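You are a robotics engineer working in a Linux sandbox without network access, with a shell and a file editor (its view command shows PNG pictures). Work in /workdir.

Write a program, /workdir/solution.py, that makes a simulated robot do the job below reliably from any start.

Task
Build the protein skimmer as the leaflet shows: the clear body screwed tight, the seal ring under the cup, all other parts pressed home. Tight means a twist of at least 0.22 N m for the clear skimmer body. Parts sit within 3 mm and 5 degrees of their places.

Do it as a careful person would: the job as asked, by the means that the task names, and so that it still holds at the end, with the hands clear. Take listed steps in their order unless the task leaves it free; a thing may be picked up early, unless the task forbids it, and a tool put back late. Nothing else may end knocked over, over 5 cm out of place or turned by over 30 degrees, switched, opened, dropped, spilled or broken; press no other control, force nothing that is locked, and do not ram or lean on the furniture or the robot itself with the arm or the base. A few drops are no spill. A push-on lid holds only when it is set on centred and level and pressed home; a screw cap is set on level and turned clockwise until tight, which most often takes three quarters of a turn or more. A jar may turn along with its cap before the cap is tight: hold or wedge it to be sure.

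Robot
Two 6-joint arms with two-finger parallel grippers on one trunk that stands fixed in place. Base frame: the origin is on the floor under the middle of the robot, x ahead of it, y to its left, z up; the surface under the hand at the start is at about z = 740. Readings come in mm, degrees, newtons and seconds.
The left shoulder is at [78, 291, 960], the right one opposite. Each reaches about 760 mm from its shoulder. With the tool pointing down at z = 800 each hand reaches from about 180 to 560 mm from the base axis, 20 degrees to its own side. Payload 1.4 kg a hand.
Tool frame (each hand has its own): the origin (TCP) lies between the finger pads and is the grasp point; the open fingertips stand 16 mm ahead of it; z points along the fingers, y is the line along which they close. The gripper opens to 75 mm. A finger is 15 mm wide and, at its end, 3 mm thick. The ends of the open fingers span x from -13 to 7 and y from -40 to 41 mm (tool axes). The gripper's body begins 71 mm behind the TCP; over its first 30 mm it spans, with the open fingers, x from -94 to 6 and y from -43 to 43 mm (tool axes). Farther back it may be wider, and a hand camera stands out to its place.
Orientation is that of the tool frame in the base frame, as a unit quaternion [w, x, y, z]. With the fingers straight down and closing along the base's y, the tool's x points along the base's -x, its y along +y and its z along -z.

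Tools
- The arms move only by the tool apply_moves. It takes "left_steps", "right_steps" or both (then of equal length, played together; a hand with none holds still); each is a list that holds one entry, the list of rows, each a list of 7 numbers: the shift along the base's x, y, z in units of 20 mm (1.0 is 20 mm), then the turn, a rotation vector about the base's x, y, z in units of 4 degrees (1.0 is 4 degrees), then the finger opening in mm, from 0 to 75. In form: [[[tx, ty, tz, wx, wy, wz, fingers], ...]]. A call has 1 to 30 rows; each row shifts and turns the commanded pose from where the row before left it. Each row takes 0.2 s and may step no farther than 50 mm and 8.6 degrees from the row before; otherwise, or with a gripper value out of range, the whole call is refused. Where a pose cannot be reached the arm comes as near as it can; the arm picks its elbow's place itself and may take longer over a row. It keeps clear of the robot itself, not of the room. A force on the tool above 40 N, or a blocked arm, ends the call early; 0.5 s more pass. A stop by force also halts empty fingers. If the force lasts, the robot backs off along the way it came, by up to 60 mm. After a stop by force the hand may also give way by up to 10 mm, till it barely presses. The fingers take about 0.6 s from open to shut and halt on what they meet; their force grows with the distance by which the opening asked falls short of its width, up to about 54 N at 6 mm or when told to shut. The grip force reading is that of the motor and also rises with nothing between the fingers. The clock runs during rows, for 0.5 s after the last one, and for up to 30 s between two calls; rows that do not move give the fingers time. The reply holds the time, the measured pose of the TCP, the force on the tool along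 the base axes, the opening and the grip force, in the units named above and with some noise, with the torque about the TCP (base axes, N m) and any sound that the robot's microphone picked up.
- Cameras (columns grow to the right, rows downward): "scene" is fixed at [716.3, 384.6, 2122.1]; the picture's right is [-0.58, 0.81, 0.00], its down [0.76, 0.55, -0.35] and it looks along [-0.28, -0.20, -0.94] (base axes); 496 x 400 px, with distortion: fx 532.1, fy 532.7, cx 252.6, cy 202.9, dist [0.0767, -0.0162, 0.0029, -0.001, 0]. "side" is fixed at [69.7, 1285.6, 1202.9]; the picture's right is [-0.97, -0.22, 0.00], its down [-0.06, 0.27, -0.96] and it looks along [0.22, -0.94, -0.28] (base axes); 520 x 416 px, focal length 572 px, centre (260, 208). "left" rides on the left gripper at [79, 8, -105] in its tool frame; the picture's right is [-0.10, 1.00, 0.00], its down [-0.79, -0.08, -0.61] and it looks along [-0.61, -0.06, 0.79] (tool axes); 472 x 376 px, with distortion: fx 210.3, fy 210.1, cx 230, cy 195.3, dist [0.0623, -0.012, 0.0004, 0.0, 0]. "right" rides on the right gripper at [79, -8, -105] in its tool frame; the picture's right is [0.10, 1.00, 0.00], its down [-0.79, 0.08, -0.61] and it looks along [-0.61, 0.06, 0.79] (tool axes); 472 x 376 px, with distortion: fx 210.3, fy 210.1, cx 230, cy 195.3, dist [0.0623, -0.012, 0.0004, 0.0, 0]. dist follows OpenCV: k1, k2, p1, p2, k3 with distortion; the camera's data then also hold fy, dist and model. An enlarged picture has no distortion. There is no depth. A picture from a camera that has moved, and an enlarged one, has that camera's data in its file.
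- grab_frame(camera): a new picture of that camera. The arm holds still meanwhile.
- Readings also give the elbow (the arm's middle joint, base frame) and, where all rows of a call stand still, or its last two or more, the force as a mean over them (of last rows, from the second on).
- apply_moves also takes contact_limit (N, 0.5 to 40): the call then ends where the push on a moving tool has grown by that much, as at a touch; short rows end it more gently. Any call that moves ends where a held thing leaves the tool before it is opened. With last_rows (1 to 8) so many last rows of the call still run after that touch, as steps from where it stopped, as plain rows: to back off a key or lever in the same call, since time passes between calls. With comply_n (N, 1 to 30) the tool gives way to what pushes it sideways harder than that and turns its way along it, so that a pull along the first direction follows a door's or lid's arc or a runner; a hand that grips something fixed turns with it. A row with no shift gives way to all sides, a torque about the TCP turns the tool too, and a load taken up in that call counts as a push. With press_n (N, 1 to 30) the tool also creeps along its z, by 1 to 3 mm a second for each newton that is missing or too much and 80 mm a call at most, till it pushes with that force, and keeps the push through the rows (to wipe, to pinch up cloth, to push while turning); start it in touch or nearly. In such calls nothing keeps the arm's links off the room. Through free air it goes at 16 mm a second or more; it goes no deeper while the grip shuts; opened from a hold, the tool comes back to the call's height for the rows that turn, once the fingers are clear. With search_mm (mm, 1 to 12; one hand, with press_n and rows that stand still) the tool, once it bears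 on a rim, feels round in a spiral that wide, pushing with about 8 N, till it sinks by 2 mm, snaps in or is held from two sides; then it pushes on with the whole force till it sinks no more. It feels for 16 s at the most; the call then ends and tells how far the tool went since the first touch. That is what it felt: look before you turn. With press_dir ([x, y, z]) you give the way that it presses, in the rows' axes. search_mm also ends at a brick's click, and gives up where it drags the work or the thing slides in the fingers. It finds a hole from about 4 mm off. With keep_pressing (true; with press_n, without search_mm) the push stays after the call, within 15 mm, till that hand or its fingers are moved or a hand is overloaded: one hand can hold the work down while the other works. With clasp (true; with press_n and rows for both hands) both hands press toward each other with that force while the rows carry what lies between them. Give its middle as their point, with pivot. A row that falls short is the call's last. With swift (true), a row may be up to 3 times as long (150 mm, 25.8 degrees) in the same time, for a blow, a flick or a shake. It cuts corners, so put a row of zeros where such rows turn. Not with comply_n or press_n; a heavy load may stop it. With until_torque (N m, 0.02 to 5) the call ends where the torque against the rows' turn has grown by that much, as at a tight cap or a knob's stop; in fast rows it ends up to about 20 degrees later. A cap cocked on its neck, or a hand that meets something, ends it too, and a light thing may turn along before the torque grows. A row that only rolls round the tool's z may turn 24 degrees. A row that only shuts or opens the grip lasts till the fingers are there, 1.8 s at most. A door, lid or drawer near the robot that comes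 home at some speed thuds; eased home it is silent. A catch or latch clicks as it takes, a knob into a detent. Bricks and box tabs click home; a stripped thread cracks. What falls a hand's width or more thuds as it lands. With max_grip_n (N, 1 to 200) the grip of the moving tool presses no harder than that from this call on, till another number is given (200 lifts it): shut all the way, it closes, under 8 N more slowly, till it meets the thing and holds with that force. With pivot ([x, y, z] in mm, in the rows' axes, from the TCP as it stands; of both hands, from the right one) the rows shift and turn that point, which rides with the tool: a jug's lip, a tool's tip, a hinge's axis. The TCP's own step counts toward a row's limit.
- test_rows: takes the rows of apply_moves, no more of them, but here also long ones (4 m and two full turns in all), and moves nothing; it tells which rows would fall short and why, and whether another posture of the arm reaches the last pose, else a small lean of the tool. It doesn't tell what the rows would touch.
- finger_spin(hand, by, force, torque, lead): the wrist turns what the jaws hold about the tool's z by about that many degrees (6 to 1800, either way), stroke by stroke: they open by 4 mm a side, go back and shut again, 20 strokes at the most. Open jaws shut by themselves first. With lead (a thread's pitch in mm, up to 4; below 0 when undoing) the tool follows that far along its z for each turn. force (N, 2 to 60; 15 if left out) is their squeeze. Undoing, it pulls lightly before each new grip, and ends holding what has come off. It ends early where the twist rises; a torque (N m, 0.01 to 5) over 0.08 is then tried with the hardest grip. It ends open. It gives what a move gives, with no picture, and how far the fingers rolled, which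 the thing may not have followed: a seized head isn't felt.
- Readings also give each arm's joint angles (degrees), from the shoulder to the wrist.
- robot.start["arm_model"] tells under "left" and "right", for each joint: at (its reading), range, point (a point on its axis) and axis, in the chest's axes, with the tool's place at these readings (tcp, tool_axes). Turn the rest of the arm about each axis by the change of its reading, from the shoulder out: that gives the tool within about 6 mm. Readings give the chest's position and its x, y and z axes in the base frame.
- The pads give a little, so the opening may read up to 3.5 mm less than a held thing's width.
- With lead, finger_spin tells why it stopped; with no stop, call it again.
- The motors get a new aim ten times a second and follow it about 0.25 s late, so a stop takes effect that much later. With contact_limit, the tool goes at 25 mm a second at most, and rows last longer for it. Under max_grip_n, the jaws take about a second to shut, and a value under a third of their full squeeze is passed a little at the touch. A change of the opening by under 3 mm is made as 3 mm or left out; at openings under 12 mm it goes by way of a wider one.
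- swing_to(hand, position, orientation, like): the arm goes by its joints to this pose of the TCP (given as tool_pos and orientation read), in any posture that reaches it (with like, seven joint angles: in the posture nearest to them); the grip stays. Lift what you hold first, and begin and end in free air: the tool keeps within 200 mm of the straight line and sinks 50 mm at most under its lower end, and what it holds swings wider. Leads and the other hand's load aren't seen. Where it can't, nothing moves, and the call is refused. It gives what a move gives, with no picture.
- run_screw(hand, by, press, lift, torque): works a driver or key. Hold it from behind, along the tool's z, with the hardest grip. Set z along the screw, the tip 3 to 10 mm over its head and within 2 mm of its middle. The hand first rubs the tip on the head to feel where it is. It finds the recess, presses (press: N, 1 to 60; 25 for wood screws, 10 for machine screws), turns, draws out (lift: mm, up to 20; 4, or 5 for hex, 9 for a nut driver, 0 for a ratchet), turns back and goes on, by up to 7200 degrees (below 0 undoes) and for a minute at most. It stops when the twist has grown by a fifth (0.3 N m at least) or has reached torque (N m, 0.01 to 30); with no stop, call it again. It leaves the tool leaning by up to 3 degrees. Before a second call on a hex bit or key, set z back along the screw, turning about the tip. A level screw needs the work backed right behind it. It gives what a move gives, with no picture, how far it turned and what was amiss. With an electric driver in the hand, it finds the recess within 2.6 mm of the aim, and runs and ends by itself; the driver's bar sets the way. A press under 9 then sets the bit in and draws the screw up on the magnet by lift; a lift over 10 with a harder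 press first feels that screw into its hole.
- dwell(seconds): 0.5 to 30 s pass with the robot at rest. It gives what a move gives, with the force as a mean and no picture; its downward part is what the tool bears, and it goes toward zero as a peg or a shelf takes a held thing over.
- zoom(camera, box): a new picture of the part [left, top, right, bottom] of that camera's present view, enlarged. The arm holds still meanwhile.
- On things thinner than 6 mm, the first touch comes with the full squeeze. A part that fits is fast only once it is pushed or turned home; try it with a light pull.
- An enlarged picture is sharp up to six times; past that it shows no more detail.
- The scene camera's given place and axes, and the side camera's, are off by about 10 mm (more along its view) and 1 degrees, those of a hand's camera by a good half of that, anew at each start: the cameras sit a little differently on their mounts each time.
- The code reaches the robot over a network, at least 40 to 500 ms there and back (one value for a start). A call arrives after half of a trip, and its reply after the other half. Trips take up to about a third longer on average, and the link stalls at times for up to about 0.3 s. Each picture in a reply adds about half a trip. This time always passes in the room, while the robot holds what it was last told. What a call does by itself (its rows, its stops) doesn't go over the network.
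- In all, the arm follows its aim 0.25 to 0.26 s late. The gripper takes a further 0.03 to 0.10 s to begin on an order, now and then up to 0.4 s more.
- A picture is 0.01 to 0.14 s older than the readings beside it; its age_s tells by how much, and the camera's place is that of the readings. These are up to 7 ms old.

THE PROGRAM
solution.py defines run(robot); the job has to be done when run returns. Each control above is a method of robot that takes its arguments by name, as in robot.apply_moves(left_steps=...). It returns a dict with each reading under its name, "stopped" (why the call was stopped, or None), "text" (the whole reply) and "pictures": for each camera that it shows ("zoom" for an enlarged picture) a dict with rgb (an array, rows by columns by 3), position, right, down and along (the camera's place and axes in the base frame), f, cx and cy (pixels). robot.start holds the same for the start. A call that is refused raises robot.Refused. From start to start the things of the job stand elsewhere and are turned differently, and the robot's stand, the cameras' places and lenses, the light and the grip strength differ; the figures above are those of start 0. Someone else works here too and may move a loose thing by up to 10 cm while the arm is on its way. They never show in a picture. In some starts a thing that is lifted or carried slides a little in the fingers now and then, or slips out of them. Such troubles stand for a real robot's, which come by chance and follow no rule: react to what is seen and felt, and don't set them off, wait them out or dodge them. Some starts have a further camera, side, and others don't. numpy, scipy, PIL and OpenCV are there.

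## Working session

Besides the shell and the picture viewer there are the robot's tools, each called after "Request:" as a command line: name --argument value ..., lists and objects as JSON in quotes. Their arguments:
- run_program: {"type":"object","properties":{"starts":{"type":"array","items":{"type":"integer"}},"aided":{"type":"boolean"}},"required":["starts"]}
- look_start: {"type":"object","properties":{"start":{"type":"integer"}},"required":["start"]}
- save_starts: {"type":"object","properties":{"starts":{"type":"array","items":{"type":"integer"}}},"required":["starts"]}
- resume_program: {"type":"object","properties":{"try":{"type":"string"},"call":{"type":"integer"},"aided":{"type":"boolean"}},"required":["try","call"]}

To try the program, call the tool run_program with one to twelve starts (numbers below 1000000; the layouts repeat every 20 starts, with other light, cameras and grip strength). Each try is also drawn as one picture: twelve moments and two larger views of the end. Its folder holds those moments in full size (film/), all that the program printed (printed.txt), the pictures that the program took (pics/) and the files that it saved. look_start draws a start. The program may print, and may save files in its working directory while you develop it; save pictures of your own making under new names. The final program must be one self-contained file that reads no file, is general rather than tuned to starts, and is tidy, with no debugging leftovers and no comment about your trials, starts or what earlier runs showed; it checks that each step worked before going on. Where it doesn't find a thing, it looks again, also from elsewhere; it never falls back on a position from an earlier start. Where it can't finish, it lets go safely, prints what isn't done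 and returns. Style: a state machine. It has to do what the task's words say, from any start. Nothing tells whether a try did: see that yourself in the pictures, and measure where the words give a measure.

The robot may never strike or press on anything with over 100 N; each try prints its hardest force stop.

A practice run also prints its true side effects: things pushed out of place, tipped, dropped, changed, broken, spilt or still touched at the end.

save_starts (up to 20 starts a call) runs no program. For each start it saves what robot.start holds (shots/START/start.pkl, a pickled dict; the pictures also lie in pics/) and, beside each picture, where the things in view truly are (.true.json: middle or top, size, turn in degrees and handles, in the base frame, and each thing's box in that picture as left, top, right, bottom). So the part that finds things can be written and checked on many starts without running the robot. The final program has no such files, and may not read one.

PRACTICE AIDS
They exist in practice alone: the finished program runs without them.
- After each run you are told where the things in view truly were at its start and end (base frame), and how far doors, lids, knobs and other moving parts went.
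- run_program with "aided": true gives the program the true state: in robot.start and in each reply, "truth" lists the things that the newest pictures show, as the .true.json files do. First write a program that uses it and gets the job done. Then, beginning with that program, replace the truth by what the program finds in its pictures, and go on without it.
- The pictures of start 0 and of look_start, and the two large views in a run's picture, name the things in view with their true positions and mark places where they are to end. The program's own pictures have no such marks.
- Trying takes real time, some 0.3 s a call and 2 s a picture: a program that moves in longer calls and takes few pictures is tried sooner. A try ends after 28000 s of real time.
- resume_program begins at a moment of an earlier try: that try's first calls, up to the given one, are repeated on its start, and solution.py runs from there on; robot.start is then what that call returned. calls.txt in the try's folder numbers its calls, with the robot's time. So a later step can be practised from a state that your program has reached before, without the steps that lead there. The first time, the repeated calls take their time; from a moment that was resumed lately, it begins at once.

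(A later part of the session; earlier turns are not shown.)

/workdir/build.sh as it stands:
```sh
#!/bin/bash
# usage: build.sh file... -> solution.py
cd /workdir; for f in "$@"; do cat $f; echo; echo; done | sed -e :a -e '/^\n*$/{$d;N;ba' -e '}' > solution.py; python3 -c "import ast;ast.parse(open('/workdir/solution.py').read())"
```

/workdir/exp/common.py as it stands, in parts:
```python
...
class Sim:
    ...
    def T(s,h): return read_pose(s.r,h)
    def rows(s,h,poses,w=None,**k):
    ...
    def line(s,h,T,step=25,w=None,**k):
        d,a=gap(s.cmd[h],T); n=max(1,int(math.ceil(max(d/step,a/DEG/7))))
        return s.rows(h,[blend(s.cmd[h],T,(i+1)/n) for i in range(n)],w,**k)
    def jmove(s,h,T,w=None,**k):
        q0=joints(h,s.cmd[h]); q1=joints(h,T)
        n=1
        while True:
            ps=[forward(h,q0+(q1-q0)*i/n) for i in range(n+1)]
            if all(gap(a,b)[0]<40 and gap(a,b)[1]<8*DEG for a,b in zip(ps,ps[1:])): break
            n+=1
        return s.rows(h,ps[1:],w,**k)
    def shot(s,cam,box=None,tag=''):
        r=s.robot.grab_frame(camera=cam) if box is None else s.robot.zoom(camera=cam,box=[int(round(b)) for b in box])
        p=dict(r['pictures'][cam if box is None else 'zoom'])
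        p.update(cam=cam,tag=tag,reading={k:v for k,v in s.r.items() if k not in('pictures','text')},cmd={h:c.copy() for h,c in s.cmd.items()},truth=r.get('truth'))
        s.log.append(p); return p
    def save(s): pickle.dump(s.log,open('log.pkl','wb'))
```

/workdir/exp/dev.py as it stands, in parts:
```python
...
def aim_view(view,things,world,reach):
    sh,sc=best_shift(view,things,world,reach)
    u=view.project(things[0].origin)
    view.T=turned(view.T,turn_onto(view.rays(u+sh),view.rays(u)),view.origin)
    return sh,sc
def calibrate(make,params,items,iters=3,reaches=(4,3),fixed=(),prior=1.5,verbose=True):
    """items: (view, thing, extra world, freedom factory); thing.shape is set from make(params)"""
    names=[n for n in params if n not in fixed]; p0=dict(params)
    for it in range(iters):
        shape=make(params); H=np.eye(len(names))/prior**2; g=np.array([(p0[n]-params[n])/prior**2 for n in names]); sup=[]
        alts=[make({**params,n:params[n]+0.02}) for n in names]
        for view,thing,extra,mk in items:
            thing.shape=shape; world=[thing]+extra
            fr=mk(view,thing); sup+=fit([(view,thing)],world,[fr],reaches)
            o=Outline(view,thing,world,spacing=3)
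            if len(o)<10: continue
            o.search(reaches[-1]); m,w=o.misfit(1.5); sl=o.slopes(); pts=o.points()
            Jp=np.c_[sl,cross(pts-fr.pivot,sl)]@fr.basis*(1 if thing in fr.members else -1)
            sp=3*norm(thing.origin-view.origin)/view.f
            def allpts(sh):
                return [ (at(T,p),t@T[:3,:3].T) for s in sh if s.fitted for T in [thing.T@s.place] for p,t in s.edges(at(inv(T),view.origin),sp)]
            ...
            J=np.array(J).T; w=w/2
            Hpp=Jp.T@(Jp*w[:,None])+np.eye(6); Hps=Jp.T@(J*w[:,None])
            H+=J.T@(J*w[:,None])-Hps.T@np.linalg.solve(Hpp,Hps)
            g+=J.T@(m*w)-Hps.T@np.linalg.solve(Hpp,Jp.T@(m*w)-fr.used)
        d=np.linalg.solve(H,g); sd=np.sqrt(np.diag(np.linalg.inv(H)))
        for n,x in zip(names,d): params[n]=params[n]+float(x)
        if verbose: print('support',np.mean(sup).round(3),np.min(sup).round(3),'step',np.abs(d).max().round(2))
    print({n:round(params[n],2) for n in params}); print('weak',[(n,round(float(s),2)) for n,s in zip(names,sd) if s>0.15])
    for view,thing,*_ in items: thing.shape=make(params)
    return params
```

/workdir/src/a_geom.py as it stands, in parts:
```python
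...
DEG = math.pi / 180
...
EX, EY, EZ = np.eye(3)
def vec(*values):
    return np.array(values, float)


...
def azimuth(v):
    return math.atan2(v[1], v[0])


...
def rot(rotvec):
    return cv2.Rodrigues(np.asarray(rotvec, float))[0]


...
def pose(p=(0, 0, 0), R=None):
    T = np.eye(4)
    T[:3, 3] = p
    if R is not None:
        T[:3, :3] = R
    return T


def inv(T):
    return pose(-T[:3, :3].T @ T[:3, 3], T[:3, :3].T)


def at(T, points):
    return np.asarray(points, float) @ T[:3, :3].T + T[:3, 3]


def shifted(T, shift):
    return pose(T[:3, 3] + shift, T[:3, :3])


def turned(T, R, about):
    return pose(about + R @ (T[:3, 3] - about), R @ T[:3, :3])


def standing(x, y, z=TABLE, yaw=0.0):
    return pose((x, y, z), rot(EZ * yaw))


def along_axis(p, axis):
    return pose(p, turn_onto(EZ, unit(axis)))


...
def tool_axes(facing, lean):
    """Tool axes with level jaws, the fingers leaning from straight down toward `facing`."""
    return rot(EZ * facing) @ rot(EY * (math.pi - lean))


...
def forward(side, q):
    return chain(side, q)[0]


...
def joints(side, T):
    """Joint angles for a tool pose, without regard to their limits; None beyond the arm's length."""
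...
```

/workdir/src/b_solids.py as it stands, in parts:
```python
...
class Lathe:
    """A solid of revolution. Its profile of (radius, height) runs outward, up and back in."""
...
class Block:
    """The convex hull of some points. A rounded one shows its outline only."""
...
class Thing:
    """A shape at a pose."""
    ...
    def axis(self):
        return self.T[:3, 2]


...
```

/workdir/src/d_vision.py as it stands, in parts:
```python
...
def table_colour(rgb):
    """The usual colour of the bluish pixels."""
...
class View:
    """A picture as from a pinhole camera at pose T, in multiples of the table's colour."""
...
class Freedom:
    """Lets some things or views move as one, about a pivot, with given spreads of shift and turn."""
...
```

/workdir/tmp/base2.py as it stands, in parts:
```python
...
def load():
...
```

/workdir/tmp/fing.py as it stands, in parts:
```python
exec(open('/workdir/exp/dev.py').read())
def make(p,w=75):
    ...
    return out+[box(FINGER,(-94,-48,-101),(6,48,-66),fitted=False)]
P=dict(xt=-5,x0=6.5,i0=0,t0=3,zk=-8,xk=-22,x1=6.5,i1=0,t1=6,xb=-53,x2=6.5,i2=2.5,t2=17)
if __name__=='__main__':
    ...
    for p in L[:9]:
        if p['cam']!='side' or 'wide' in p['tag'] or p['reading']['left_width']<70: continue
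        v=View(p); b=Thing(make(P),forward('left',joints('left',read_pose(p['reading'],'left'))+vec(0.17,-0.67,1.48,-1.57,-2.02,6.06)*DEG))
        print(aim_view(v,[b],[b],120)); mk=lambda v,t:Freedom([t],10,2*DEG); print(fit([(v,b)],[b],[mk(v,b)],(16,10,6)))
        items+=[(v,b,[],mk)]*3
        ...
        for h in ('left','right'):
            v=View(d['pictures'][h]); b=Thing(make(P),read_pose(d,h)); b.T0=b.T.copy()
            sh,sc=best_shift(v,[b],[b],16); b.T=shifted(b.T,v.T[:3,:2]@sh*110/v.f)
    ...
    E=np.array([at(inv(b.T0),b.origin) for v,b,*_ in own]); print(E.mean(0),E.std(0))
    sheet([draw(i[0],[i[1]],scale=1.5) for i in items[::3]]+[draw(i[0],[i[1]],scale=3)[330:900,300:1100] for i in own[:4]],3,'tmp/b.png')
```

View /workdir/tmp/b.png

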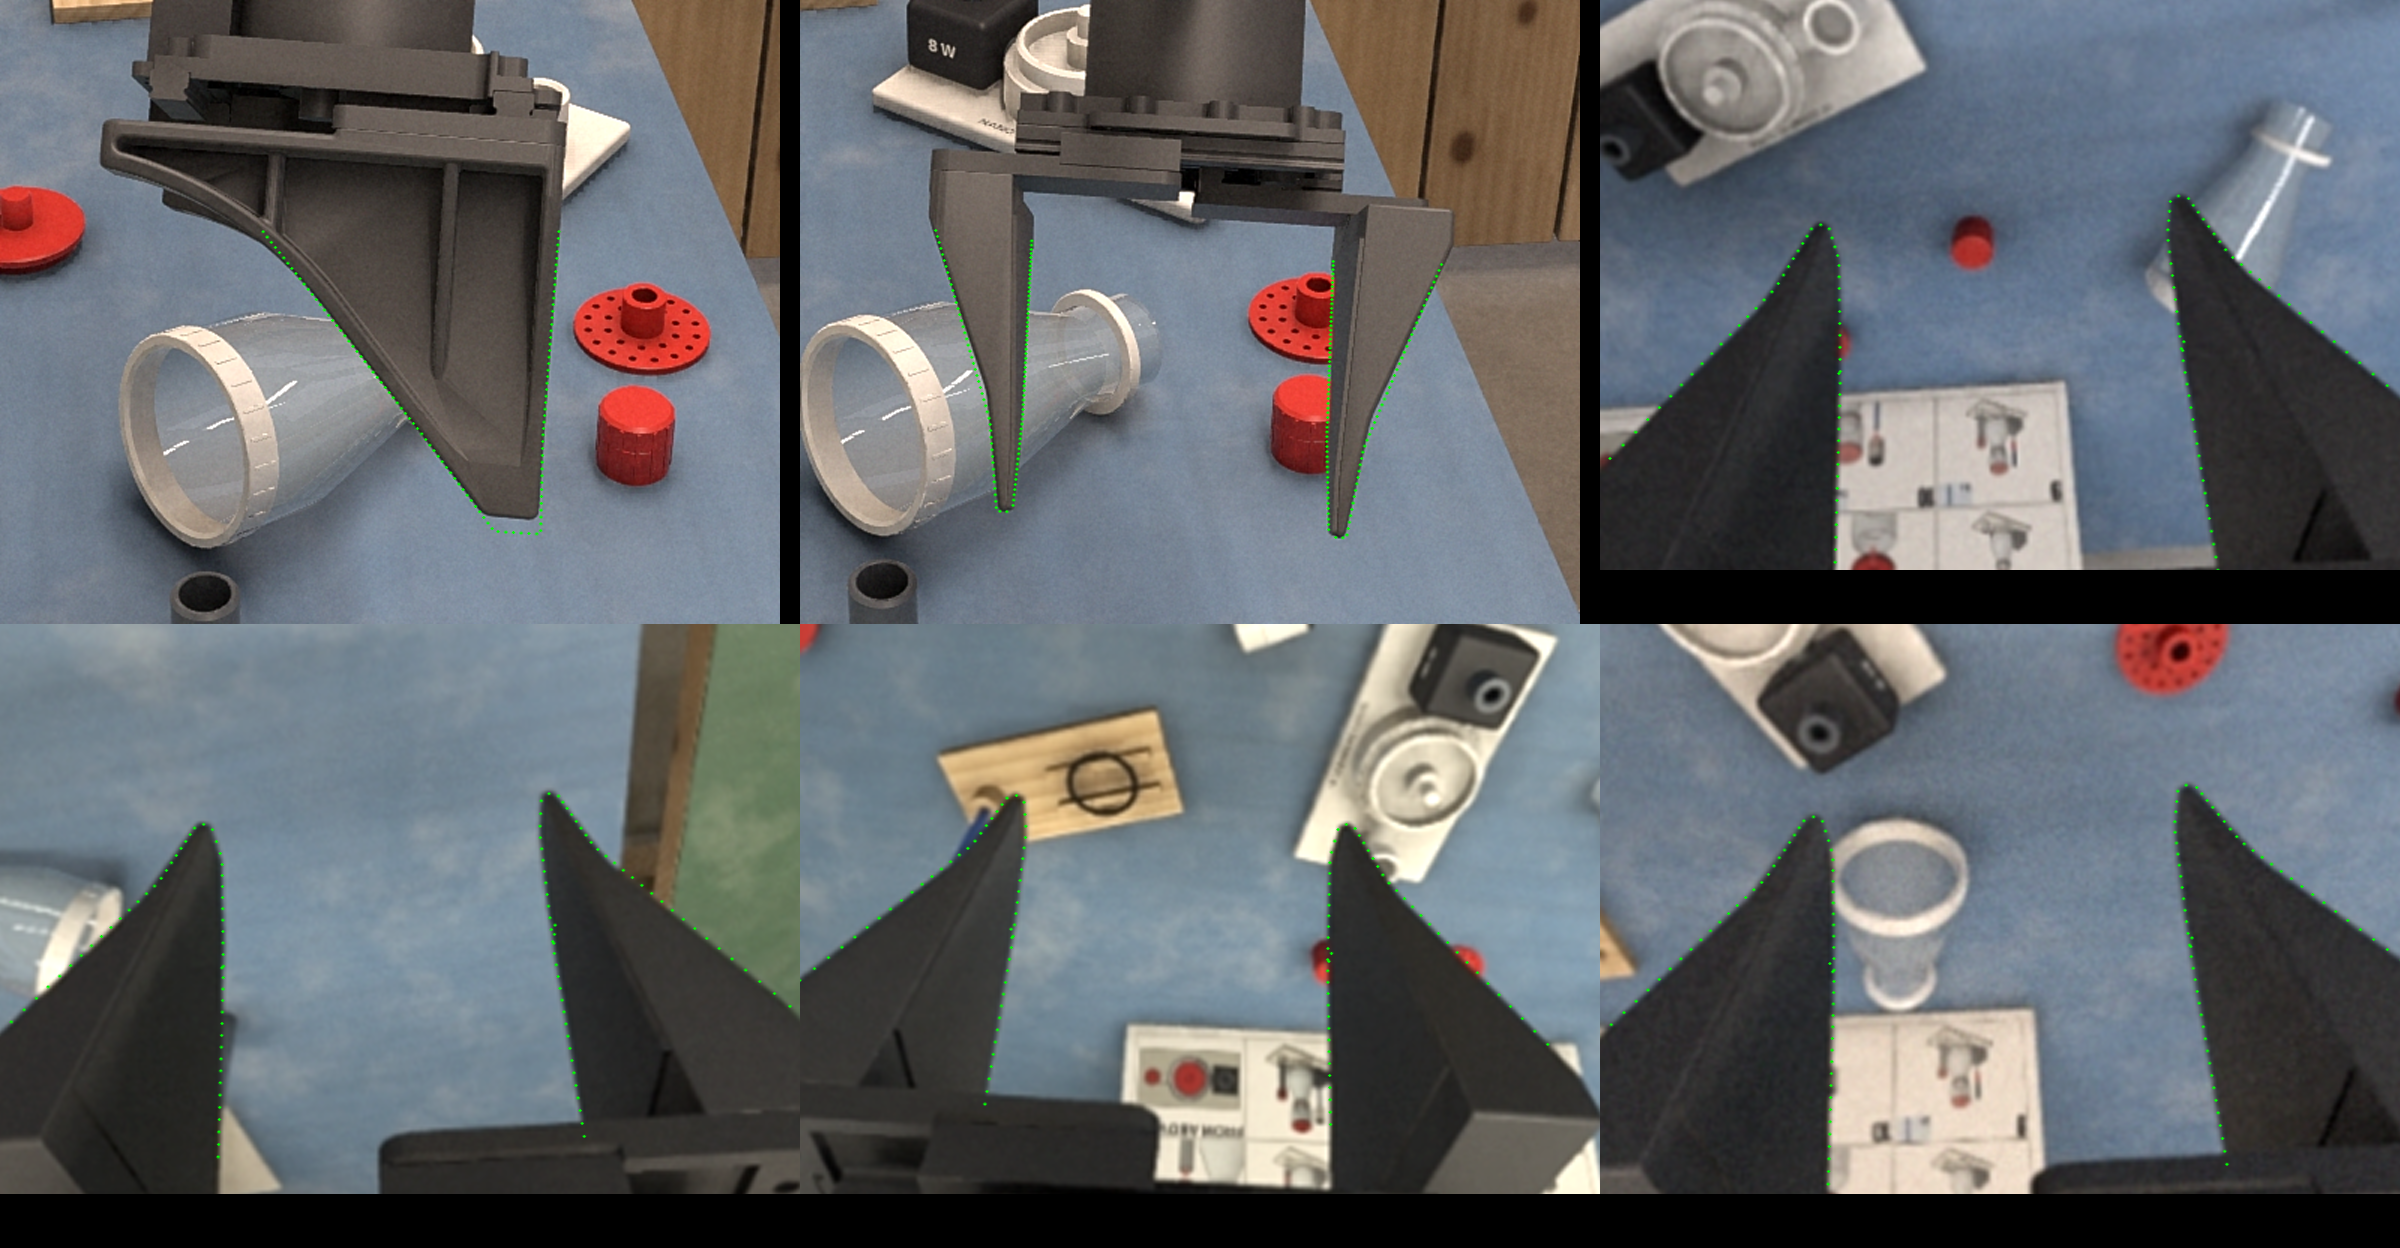

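```bash
cd /workdir; python3 - <<'E'
s=open('exp/dev.py').read()
s=s.replace("            thing.shape=shape; world","            if hasattr(thing,'w'): shape=make(params,thing.w); alts=[make({**params,n:params[n]+0.02},thing.w) for n in names]\n            thing.shape=shape; world")
s=s.replace("thing.shape=make(params)\n","thing.shape=make(params,thing.w) if hasattr(thing,'w') else make(params)\n")
open('exp/dev.py','w').write(s)
s=open('tmp/fing.py').read()
s=s.replace("P=dict(xt=-5,x0=6.5,i0=0,t0=3,zk=-8,xk=-22,x1=6.5,i1=0,t1=6,xb=-53,x2=6.5,i2=2.5,t2=17)","P=dict(xt=-6,x0=6.5,i0=0.15,t0=3.4,zk=-5,xk=-23,x1=6.5,i1=0.15,t1=6.5,xb=-61,x2=6.5,i2=2.7,t2=22.7)")
s=s.replace(" or p['reading']['left_width']<70","").replace("b=Thing(make(P),forward","w=p['reading']['left_width']; b=Thing(make(P,w),forward").replace("        print(aim_view","        b.w=w; print(aim_view")
s=s.replace("b.T0=b.T.copy()","b.T0=b.T.copy(); b.w=75").replace("('x0',)","('x0','i0')").replace("]*3\n","]*3\n").replace("own[:4]","own[:2]").replace("scale=1.5","scale=1").replace("scale=3)[330:900,300:1100]","scale=2)[220:600,200:720]")
open('tmp/fing.py','w').write(s)
E
python3 tmp/fing.py | tail -5
cat > tmp/base3.py <<'E'
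exec(open('/workdir/exp/dev.py').read())
G=lambda p:type('G',(),p)
def make(p):
    g=G(p)
    return [box(WHITE,(-92,-50,0),(92,50,g.h),g.rd),
      Lathe(WHITE,[(0,g.h),(g.r1,g.h),(g.r1,g.z1),(g.r2,g.z1),(g.r2,g.z2-g.c2),(g.r2-g.c2,g.z2),(g.r3,g.z2),(g.r3,g.z3),(g.r4,g.z3),(g.r4,g.z4),(g.r5,g.z4),(g.r5,g.z5-g.c5),(g.r5-g.c5,g.z5),(0,g.z5)]),
      Lathe(WHITE,[(0,g.h),(g.sr,g.h),(g.sr,g.sz),(g.si+g.sc,g.sz),(g.si,g.sz-g.sc),(g.si,g.sf),(0,g.sf)],pose((g.sx,0,0))),
      Lathe(WHITE,[(0,34),(10,34),(10,55),(0,55)],along_axis((0,0,21),EX),fitted=False),
      box(BLACK,(g.p0,-g.pw,g.h-g.pb),(g.p1,g.pw,g.pz),g.pr),
      Lathe(GREY,[(0,g.pz),(g.tr,g.pz),(g.tr,g.tz),(g.ti+g.tc,g.tz),(g.ti,g.tz-g.tc),(g.ti,g.pz+1),(0,g.pz+1)],pose((g.tx,0,0)))]
P=dict(h=10,rd=2.5,r1=39,z1=32,r2=33.5,z2=43,c2=1,r3=30,z3=32,r4=10,z4=46,r5=5,z5=60,c5=1,sr=14,sz=42,si=10.3,sc=1,sf=26,sx=68,p0=-90,p1=-42,pw=25,pz=48,pb=1,pr=4.8,tr=9,ti=4.3,tc=1,tz=66,tx=-66)
items=[]
for run,tag in (('004','zoom'),('005','skimmer base')):
  L=pickle.load(open(f'runs/{run}_start4/log.pkl','rb'))
  for k,p in enumerate(L):
    if p['tag']!=tag: continue
    v=View(p,table_colour(L[k-1]['rgb'])); t=[t for t in p['truth'] if t['name']=='skimmer base'][0]
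    b=Thing(make(P),standing(*t['centre'][:2],yaw=t['yaw']*DEG)); v.p=p
    r=p['cam']=='right'
    v.T=turned(v.T,rot(vec(-2,4.7,-1.6)*DEG if r else vec(0,0,-5.8)*DEG),v.origin)
    v.T=shifted(v.T,vec(2,-9,1) if r else vec(5,0,0))
    aim_view(v,[b],[b],40)
    s=fit([(v,b)],[b],[Freedom([v],10,4*DEG)],(20,12,8,5))
    if s[0]>0.4: items.append((v,b,[],lambda v,t:Freedom([v],10,4*DEG)))
print(len(items))
calibrate(make,P,items,5,(4,3),('h','tz'),prior=1)
E
python3 tmp/base3.py | tail -3
```

```text
support 0.906 0.418 step 0.39
support 0.911 0.418 step 0.16
{'xt': -4.91, 'x0': 6.5, 'i0': 0.15, 't0': 3.57, 'zk': -6.72, 'xk': -24.37, 'x1': 6.13, 'i1': 0.49, 't1': 7.3, 'xb': -62.26, 'x2': 6.03, 'i2': 3.15, 't2': 24.91}
weak [('xt', 0.17), ('zk', 0.27), ('xk', 0.23), ('xb', 0.41), ('x2', 0.16), ('t2', 0.19)]
[-1.42 -0.36  1.19] [3.91 3.77 5.33]
support 0.734 0.647 step 0.09
{'h': 10, 'rd': 2.39, 'r1': 39.28, 'z1': 31.44, 'r2': 33.65, 'z2': 43.02, 'c2': 1.33, 'r3': 29.84, 'z3': 32.08, 'r4': 9.95, 'z4': 45.75, 'r5': 4.95, 'z5': 59.98, 'c5': 1.36, 'sr': 14.0, 'sz': 41.94, 'si': 10.19, 'sc': 1.36, 'sf': 25.83, 'sx': 68.17, 'p0': -90.0, 'p1': -42.37, 'pw': 24.85, 'pz': 47.86, 'pb': 0.16, 'pr': 4.4, 'tr': 8.95, 'ti': 4.99, 'tc': 1.02, 'tz': 66, 'tx': -66.01}
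weak [('rd', 0.15), ('sf', 0.24), ('pb', 0.22), ('pr', 0.2)]
```

View /workdir/tmp/b.png

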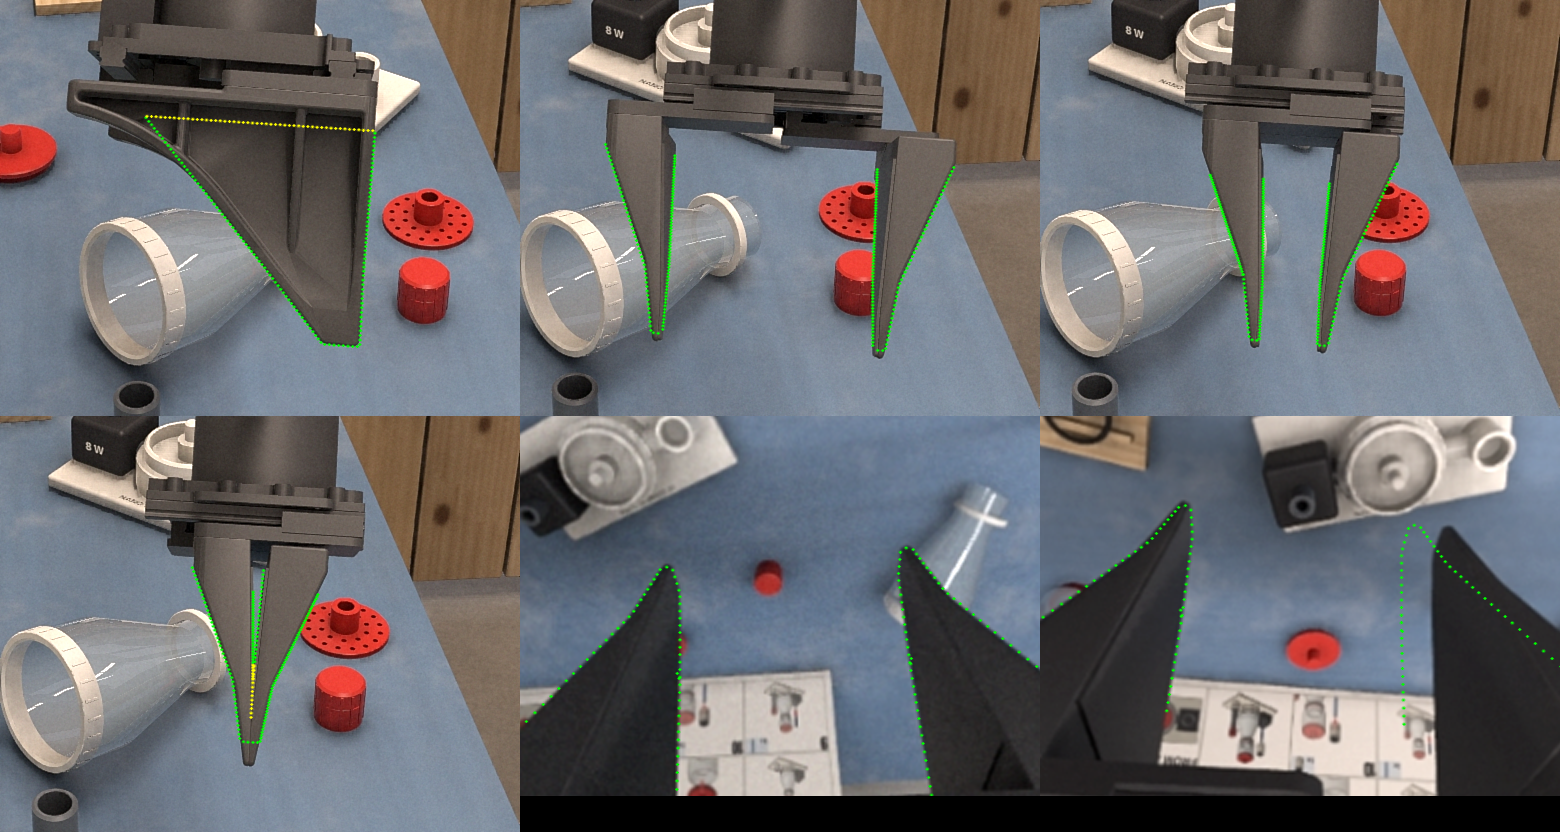

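```bash
cd /workdir; cat > src/c_shapes.py <<'E'
# ------------------------------------------------------------------ the parts
# Each round part has its origin in the middle of the end that goes down, and z along its axis.

PUMP_X, DRAIN_X = -66.0, 68.1
RING_X, TUBE_X = -30.0, 52.0

SHAPES = {
    "base": [
        box(WHITE, (-92, -50, 0), (92, 50, 10), 2.4),
        Lathe(WHITE, [(0, 10), (39.2, 10), (39.2, 31.5), (33.6, 31.5), (33.6, 41.7), (32.3, 43), (29.9, 43),
                      (29.9, 32), (10, 32), (10, 45.8), (5, 45.8), (5, 58.6), (3.6, 60), (0, 60)]),
        Lathe(WHITE, [(0, 10), (14, 10), (14, 42), (11.5, 42), (10.2, 40.6), (10.2, 26), (0, 26)],
              pose((DRAIN_X, 0, 0))),
        Lathe(WHITE, [(0, 34), (10, 34), (10, 55), (0, 55)], along_axis((0, 0, 21), EX), fitted=False),
        box(BLACK, (-90, -24.9, 9.8), (-42.3, 24.9, 47.9), 4.4),
        Lathe(GREY, [(0, 48), (9, 48), (9, 66), (5.7, 66), (4.5, 64.7), (4.5, 49), (0, 49)], pose((PUMP_X, 0, 0)))],
    "holder": [
        box(WOOD, (-75, -38, 0), (75, 38, 10)),
        box(WOOD, (-63, 9, 10), (3, 14.5, 19), fitted=False),
        box(WOOD, (-63, -14.5, 10), (3, -9, 19), fitted=False),
        Lathe(WOOD, [(5.3, 10), (11.7, 10), (11.7, 28), (5.3, 28)], pose((TUBE_X, 0, 0)))],
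    "plate": [Lathe(RED, [(5.3, 0), (27, 0), (28, 1.2), (28, 4), (9, 4), (9, 20), (5.3, 20)])],
    "body": [
        Lathe(WHITE, [(34.3, 0), (39, 0), (39, 12.7), (34.3, 12.7)]),
        Lathe(WHITE, [(19, 112), (24.5, 112), (24.5, 117), (19, 117)]),
        Lathe(CLEAR, [(0, 12.7), (37.3, 12.7), (37.3, 42), (19.1, 100), (18.3, 112), (18.3, 135), (0, 135)])],
    "ring": [Lathe(BLACK, [(22 + 2.1 * math.sin(a), 2 - 2.1 * math.cos(a))
                           for a in np.arange(22.5, 360, 45) * DEG])],
    "cup": [
        Lathe(RED, [(18.6, 0), (24.1, 0), (24.1, 14.5), (18.6, 14.5)]),
        Lathe(MILKY, [(0, 14.5), (29.5, 14.5), (29.5, 61.6), (26.45, 61.6), (26.45, 17.5), (0, 17.5)])],
    "lid": [Lathe(RED, [(0, 0), (25.6, 0), (25.6, 6.6), (29.5, 6.6), (29.5, 9.3), (6.5, 9.3), (6.5, 26), (0, 26)])],
    "pipe": [Lathe(GREY, [(7.5, 0), (10, 0), (10, 115), (7.5, 115)])],
    "knob": [Lathe(RED, [(10.3, 0.6), (14, 0.6), (14, 25.3), (12.5, 26.8), (0, 26.8), (0, 16), (10.3, 16)])],
    "tube": [Lathe(BLUE, [(2, 0), (3.9, 0), (3.9, 100), (2, 100)])],
    "muffler": [
        Lathe(WHITE, [(4.3, 14), (4.3, 1.2), (5.5, 0), (11.5, 0), (13, 1.5), (13, 38.1), (0, 38.1), (0, 14)]),
        Lathe(BLACK, [(0, 38.1), (13, 38.1), (13, 40.6), (11.6, 42), (0, 42)])],
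}


def finger_shape(opening):
    shape = [box(FINGER, (-94, -48, -101), (6, 48, -66), fitted=False)]
    for sign in (1, -1):
        tip, knee, root, rail = ([(x, sign * (opening / 2 + y), z) for x in xs for y in ys] for z, xs, ys in (
            (16, (-5, 6.5), (0.15, 2.6)), (-11, (-28, 6.5), (0.3, 6.9)),
            (-50, (-60, 6.5), (2.7, 22)), (-68, (-94, 6.5), (2.7, 23.5))))
        shape += [Block(FINGER, tip + knee, rounded=True), Block(FINGER, knee + root, rounded=True),
                  Block(FINGER, root + rail, fitted=False)]
    return shape
E
cat > exp/e3.py <<'E'
OFF={'left':vec(0.17,-0.67,1.48,-1.57,-2.02,6.06)*DEG,'right':vec(-1.36,2.56,-2.84,5.02,-0.4,0.79)*DEG}
def cmd_for(h,T): return forward(h,joints(h,T)-OFF[h])
def run(robot):
    s=Sim(robot)
    for h in ('left','right'):
        s.jmove(h,pose((480,430 if h=='left' else -450,960),tool_axes(0,10*DEG)))
        s.shot(h,tag='full')
        for w in (75,45,16,0):
            s.line(h,s.cmd[h],w=w); s.shot(h,[110,110,350,300],'finger')
        s.line(h,s.cmd[h],w=75)
    # settle tests
    h='left'; rng=np.random.default_rng(0)
    for mode in range(4):
      for k in range(3):
        T=pose(vec(400,250,930)+rng.uniform(-40,40,3),tool_axes(rng.uniform(-.7,.2),rng.uniform(0,.6)))
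        s.jmove(h,T); q=joints(h,T); e0=(joints(h,s.T(h))-q)/DEG
        band=vec(.4,1.1,.9,.8,.6,.5)*DEG
        amps=[[1.3,-1.1,.9,-.7,.5,-.3,0],[1.5,1.5,-1.2,-1.2,.9,.9,-.6,-.6,.3,.3,0],[2,-1.8,1.6,-1.4,1.2,-1,.8,-.6,.4,-.2,0],[1.5,-1.5]*3+[1.2,-1.2]*2+[1,-1,.8,-.8,.5,-.5,0]][mode]
        s.rows(h,[forward(h,q+a*band) for a in amps])
        print(mode,'before',e0,'after',(joints(h,s.T(h))-q)/DEG,s.T(h)[:3,3]-T[:3,3],s.r[h+'_ft_force'])
    s.jmove(h,pose((330,450,960),tool_axes(0,0)))
    h='right'
    def base():
        s.shot('scene'); t=[t for t in s.log[-1]['truth'] if t['name']=='skimmer base'][0]; print(t); return standing(*t['centre'][:2],yaw=t['yaw']*DEG)
    B=base(); G=pose(at(B,(-66,0,38)),tool_axes(azimuth(B[:3,0]),0))
    s.jmove(h,cmd_for(h,shifted(G,EZ*90))); s.line(h,s.cmd[h]); B=base(); G=pose(at(B,(-66,0,38)),tool_axes(azimuth(B[:3,0]),0))
    s.line(h,cmd_for(h,shifted(G,EZ*50)))
    s.line(h,cmd_for(h,shifted(G,EZ*4)),step=10); s.shot(h,tag='pre')
    r=s.line(h,s.cmd[h],w=0); print(r['text'])
    s.line(h,shifted(s.cmd[h],EZ*40),step=10); r=robot.dwell(seconds=1); print(r['text']); base()
    B2=standing(360,-130,yaw=85*DEG); G2=B2@inv(B)@G
    s.line(h,cmd_for(h,shifted(G2,EZ*40)),step=15); base()
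    r=s.line(h,cmd_for(h,shifted(G2,EZ*0)),step=8); print(r['text'])
    s.line(h,s.cmd[h],w=75); s.line(h,shifted(s.cmd[h],EZ*120)); base()
    s.save()
E
./build.sh src/a_geom.py exp/common.py exp/e3.py
```

```text
(no output)
```

Request:
run_program --starts '[4]' --aided true

```text
start 4: the program crashed; ended at 45 s after 36 calls; force stops 0; side effects: none; picture: runs/006_start4/film.png
truly, at the start (base frame, mm): skimmer base middle [433.0, -98.0, 773.0], turned 140.0 degrees; black seal ring middle [568.0, -265.0, 761.0], turned -86.0 degrees; red bubble plate middle [357.0, 70.0, 750.0], turned 113.0 degrees; clear skimmer body middle [495.0, 140.0, 773.0], turned -146.0 degrees; collection cup middle [610.0, -559.0, 771.0], turned 111.0 degrees; red cup lid middle [616.0, -19.0, 753.0], turned 91.0 degrees; grey drain pipe middle [546.0, 332.0, 797.0], turned -74.0 degrees; red level knob middle [377.0, 150.0, 754.0], turned 29.0 degrees; blue air tube middle [573.0, -347.0, 800.0], turned -86.0 degrees; white air muffler middle [374.0, -437.0, 753.0], turned -169.0 degrees
truly, at the end (base frame, mm): skimmer base middle [433.0, -98.0, 773.0], turned 140.0 degrees; black seal ring middle [568.0, -265.0, 761.0], turned -86.0 degrees; red bubble plate middle [357.0, 70.0, 750.0], turned 113.0 degrees; clear skimmer body middle [495.0, 140.0, 773.0], turned -146.0 degrees; collection cup middle [610.0, -559.0, 771.0], turned 111.0 degrees; red cup lid middle [616.0, -19.0, 753.0], turned 91.0 degrees; grey drain pipe middle [546.0, 332.0, 797.0], turned -74.0 degrees; red level knob middle [377.0, 150.0, 754.0], turned 29.0 degrees; blue air tube middle [573.0, -347.0, 800.0], turned -86.0 degrees; white air muffler middle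 [374.0, -437.0, 753.0], turned -169.0 degrees; skimmer parts holder middle [570.0, -295.0, 754.0], turned -86.0 degrees
0 before [ 0.23  0.59 -0.64  0.57  0.24 -0.2 ] after [ 0.01  0.07  0.34 -0.12  0.14  0.2 ] [-1.36  0.82 -2.08] [0.7, -0.7, 0.0]
0 before [-0.24  0.78  0.39 -0.3  -0.26  0.4 ] after [-0.18  0.09  0.06 -0.12  0.25 -0.24] [ 0.08 -0.63 -0.76] [1.7, 0.2, 0.5]
0 before [ 0.25 -0.68  0.82 -0.55  0.58 -0.25] after [ 0.02  0.16 -0.05  0.13  0.09 -0.07] [-0.27  0.38 -0.89] [2.4, -0.1, 0.2]
1 before [-0.22  0.6  -0.36 -0.38 -0.24  0.14] after [-0.15 -0.17  0.51 -0.29  0.13  0.13] [-1.25 -0.25 -1.42] [1.1, -0.3, -0.6]
1 before [ 0.36  0.58 -0.32  0.05 -0.53  0.75] after [-0.05  0.18 -0.11  0.1   0.16  0.12] [ 0.13  0.26 -0.45] [-0.4, 1.3, -1.5]
1 before [ 0.06 -0.55  0.93 -0.75  0.02 -0.14] after [-0.22 -0.1   0.28  0.03  0.29 -0.01] [-1.39 -0.38 -0.97] [-0.7, -0.7, 1.2]
Traceback (most recent call last):
  File "solution.py", line 238, in run
    s.rows(h,[forward(h,q+a*band) for a in amps])
    ~~~~~~^^^^^^^^^^^^^^^^^^^^^^^^^^^^^^^^^^^^^^^
  File "solution.py", line 197, in rows
    s.r=s.robot.apply_moves(**{h+'_steps':[rows[i:i+30]]},**k)
        ~~~~~~~~~~~~~~~~~~~^^^^^^^^^^^^^^^^^^^^^^^^^^^^^^^^^^^
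Refused: row 2 steps farther than a row can; nothing moved
```

```bash
cd /workdir; d=$(ls -d runs/* | tail -1); grep -v "^left_\|^chest\|elbow" $d/printed.txt | cut -c1-220
```

```text
0 before [ 0.23  0.59 -0.64  0.57  0.24 -0.2 ] after [ 0.01  0.07  0.34 -0.12  0.14  0.2 ] [-1.36  0.82 -2.08] [0.7, -0.7, 0.0]
0 before [-0.24  0.78  0.39 -0.3  -0.26  0.4 ] after [-0.18  0.09  0.06 -0.12  0.25 -0.24] [ 0.08 -0.63 -0.76] [1.7, 0.2, 0.5]
0 before [ 0.25 -0.68  0.82 -0.55  0.58 -0.25] after [ 0.02  0.16 -0.05  0.13  0.09 -0.07] [-0.27  0.38 -0.89] [2.4, -0.1, 0.2]
1 before [-0.22  0.6  -0.36 -0.38 -0.24  0.14] after [-0.15 -0.17  0.51 -0.29  0.13  0.13] [-1.25 -0.25 -1.42] [1.1, -0.3, -0.6]
1 before [ 0.36  0.58 -0.32  0.05 -0.53  0.75] after [-0.05  0.18 -0.11  0.1   0.16  0.12] [ 0.13  0.26 -0.45] [-0.4, 1.3, -1.5]
1 before [ 0.06 -0.55  0.93 -0.75  0.02 -0.14] after [-0.22 -0.1   0.28  0.03  0.29 -0.01] [-1.39 -0.38 -0.97] [-0.7, -0.7, 1.2]
Traceback (most recent call last):
  File "solution.py", line 238, in run
    s.rows(h,[forward(h,q+a*band) for a in amps])
    ~~~~~~^^^^^^^^^^^^^^^^^^^^^^^^^^^^^^^^^^^^^^^
  File "solution.py", line 197, in rows
    s.r=s.robot.apply_moves(**{h+'_steps':[rows[i:i+30]]},**k)
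        ~~~~~~~~~~~~~~~~~~~^^^^^^^^^^^^^^^^^^^^^^^^^^^^^^^^^^^
Refused: row 2 steps farther than a row can; nothing moved
```

```bash
cd /workdir && ls -la . src exp tmp runs && cat build.sh
```

```text
.:
total 56
drwxr-xr-x  9 agent agent 4096 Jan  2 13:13 .
drwxr-xr-x 22 root  root  4096 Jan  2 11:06 ..
-rwxr-xr-x  1 agent agent  235 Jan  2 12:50 build.sh
drwxr-xr-x  2 agent agent 4096 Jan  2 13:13 exp
drwxr-xr-x  2 agent agent 4096 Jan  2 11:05 pics
drwxr-xr-x  7 agent agent 4096 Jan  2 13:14 runs
drwxr-xr-x 22 agent agent 4096 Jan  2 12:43 shots
-rw-r--r--  1 agent agent 9156 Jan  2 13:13 solution.py
drwxr-xr-x  2 agent agent 4096 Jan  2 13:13 src
drwxr-xr-x  3 agent agent 4096 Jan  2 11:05 start0
drwxr-xr-x  2 agent agent 4096 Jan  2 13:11 tmp

exp:
total 28
drwxr-xr-x 2 agent agent 4096 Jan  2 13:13 .
drwxr-xr-x 9 agent agent 4096 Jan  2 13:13 ..
-rw-r--r-- 1 agent agent 1981 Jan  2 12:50 common.py
-rw-r--r-- 1 agent agent 3806 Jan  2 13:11 dev.py
-rw-r--r-- 1 agent agent  990 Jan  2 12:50 e1.py
-rw-r--r-- 1 agent agent 3244 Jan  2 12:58 e2.py
-rw-r--r-- 1 agent agent 2086 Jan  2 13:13 e3.py

runs:
total 28
drwxr-xr-x 7 agent agent 4096 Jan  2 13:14 .
drwxr-xr-x 9 agent agent 4096 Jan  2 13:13 ..
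drwxr-xr-x 4 agent agent 4096 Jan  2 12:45 002_start4
drwxr-xr-x 4 agent agent 4096 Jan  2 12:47 003_start4
drwxr-xr-x 4 agent agent 4096 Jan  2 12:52 004_start4
drwxr-xr-x 4 agent agent 4096 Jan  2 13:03 005_start4
drwxr-xr-x 4 agent agent 4096 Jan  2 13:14 006_start4

src:
total 40
drwxr-xr-x 2 agent agent  4096 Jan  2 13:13 .
drwxr-xr-x 9 agent agent  4096 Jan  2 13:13 ..
-rw-r--r-- 1 agent agent  5085 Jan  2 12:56 a_geom.py
-rw-r--r-- 1 agent agent  6384 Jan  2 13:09 b_solids.py
-rw-r--r-- 1 agent agent  3069 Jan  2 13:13 c_shapes.py
-rw-r--r-- 1 agent agent 11370 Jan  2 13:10 d_vision.py

tmp:
total 12956
drwxr-xr-x 2 agent agent    4096 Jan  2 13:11 .
drwxr-xr-x 9 agent agent    4096 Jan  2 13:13 ..
-rw-r--r-- 1 agent agent 1610343 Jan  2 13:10 a.png
-rw-r--r-- 1 agent agent 1884049 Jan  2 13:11 b.png
-rw-r--r-- 1 agent agent    1471 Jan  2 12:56 base1.py
-rw-r--r-- 1 agent agent    1095 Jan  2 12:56 base2.py
-rw-r--r-- 1 agent agent    1690 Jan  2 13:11 base3.py
-rw-r--r-- 1 agent agent    1941 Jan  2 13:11 fing.py
-rw-r--r-- 1 agent agent    1147 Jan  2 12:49 fk.py
-rw-r--r-- 1 agent agent    1399 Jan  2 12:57 kin.py
-rw-r--r-- 1 agent agent  108601 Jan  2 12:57 kin4.pkl
-rw-r--r-- 1 agent agent 3647349 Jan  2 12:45 leaf.png
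-rw-r--r-- 1 agent agent    4311 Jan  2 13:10 parts.py
-rw-r--r-- 1 agent agent    1085 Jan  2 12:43 sheet.py
-rw-r--r-- 1 agent agent 3474357 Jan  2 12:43 sheet0.png
-rw-r--r-- 1 agent agent 2484567 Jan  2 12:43 sheet1.png
#!/bin/bash
# usage: build.sh file... -> solution.py
cd /workdir; for f in "$@"; do cat $f; echo; echo; done | sed -e :a -e '/^\n*$/{$d;N;ba' -e '}' > solution.py; python3 -c "import ast;ast.parse(open('/workdir/solution.py').read())"
```

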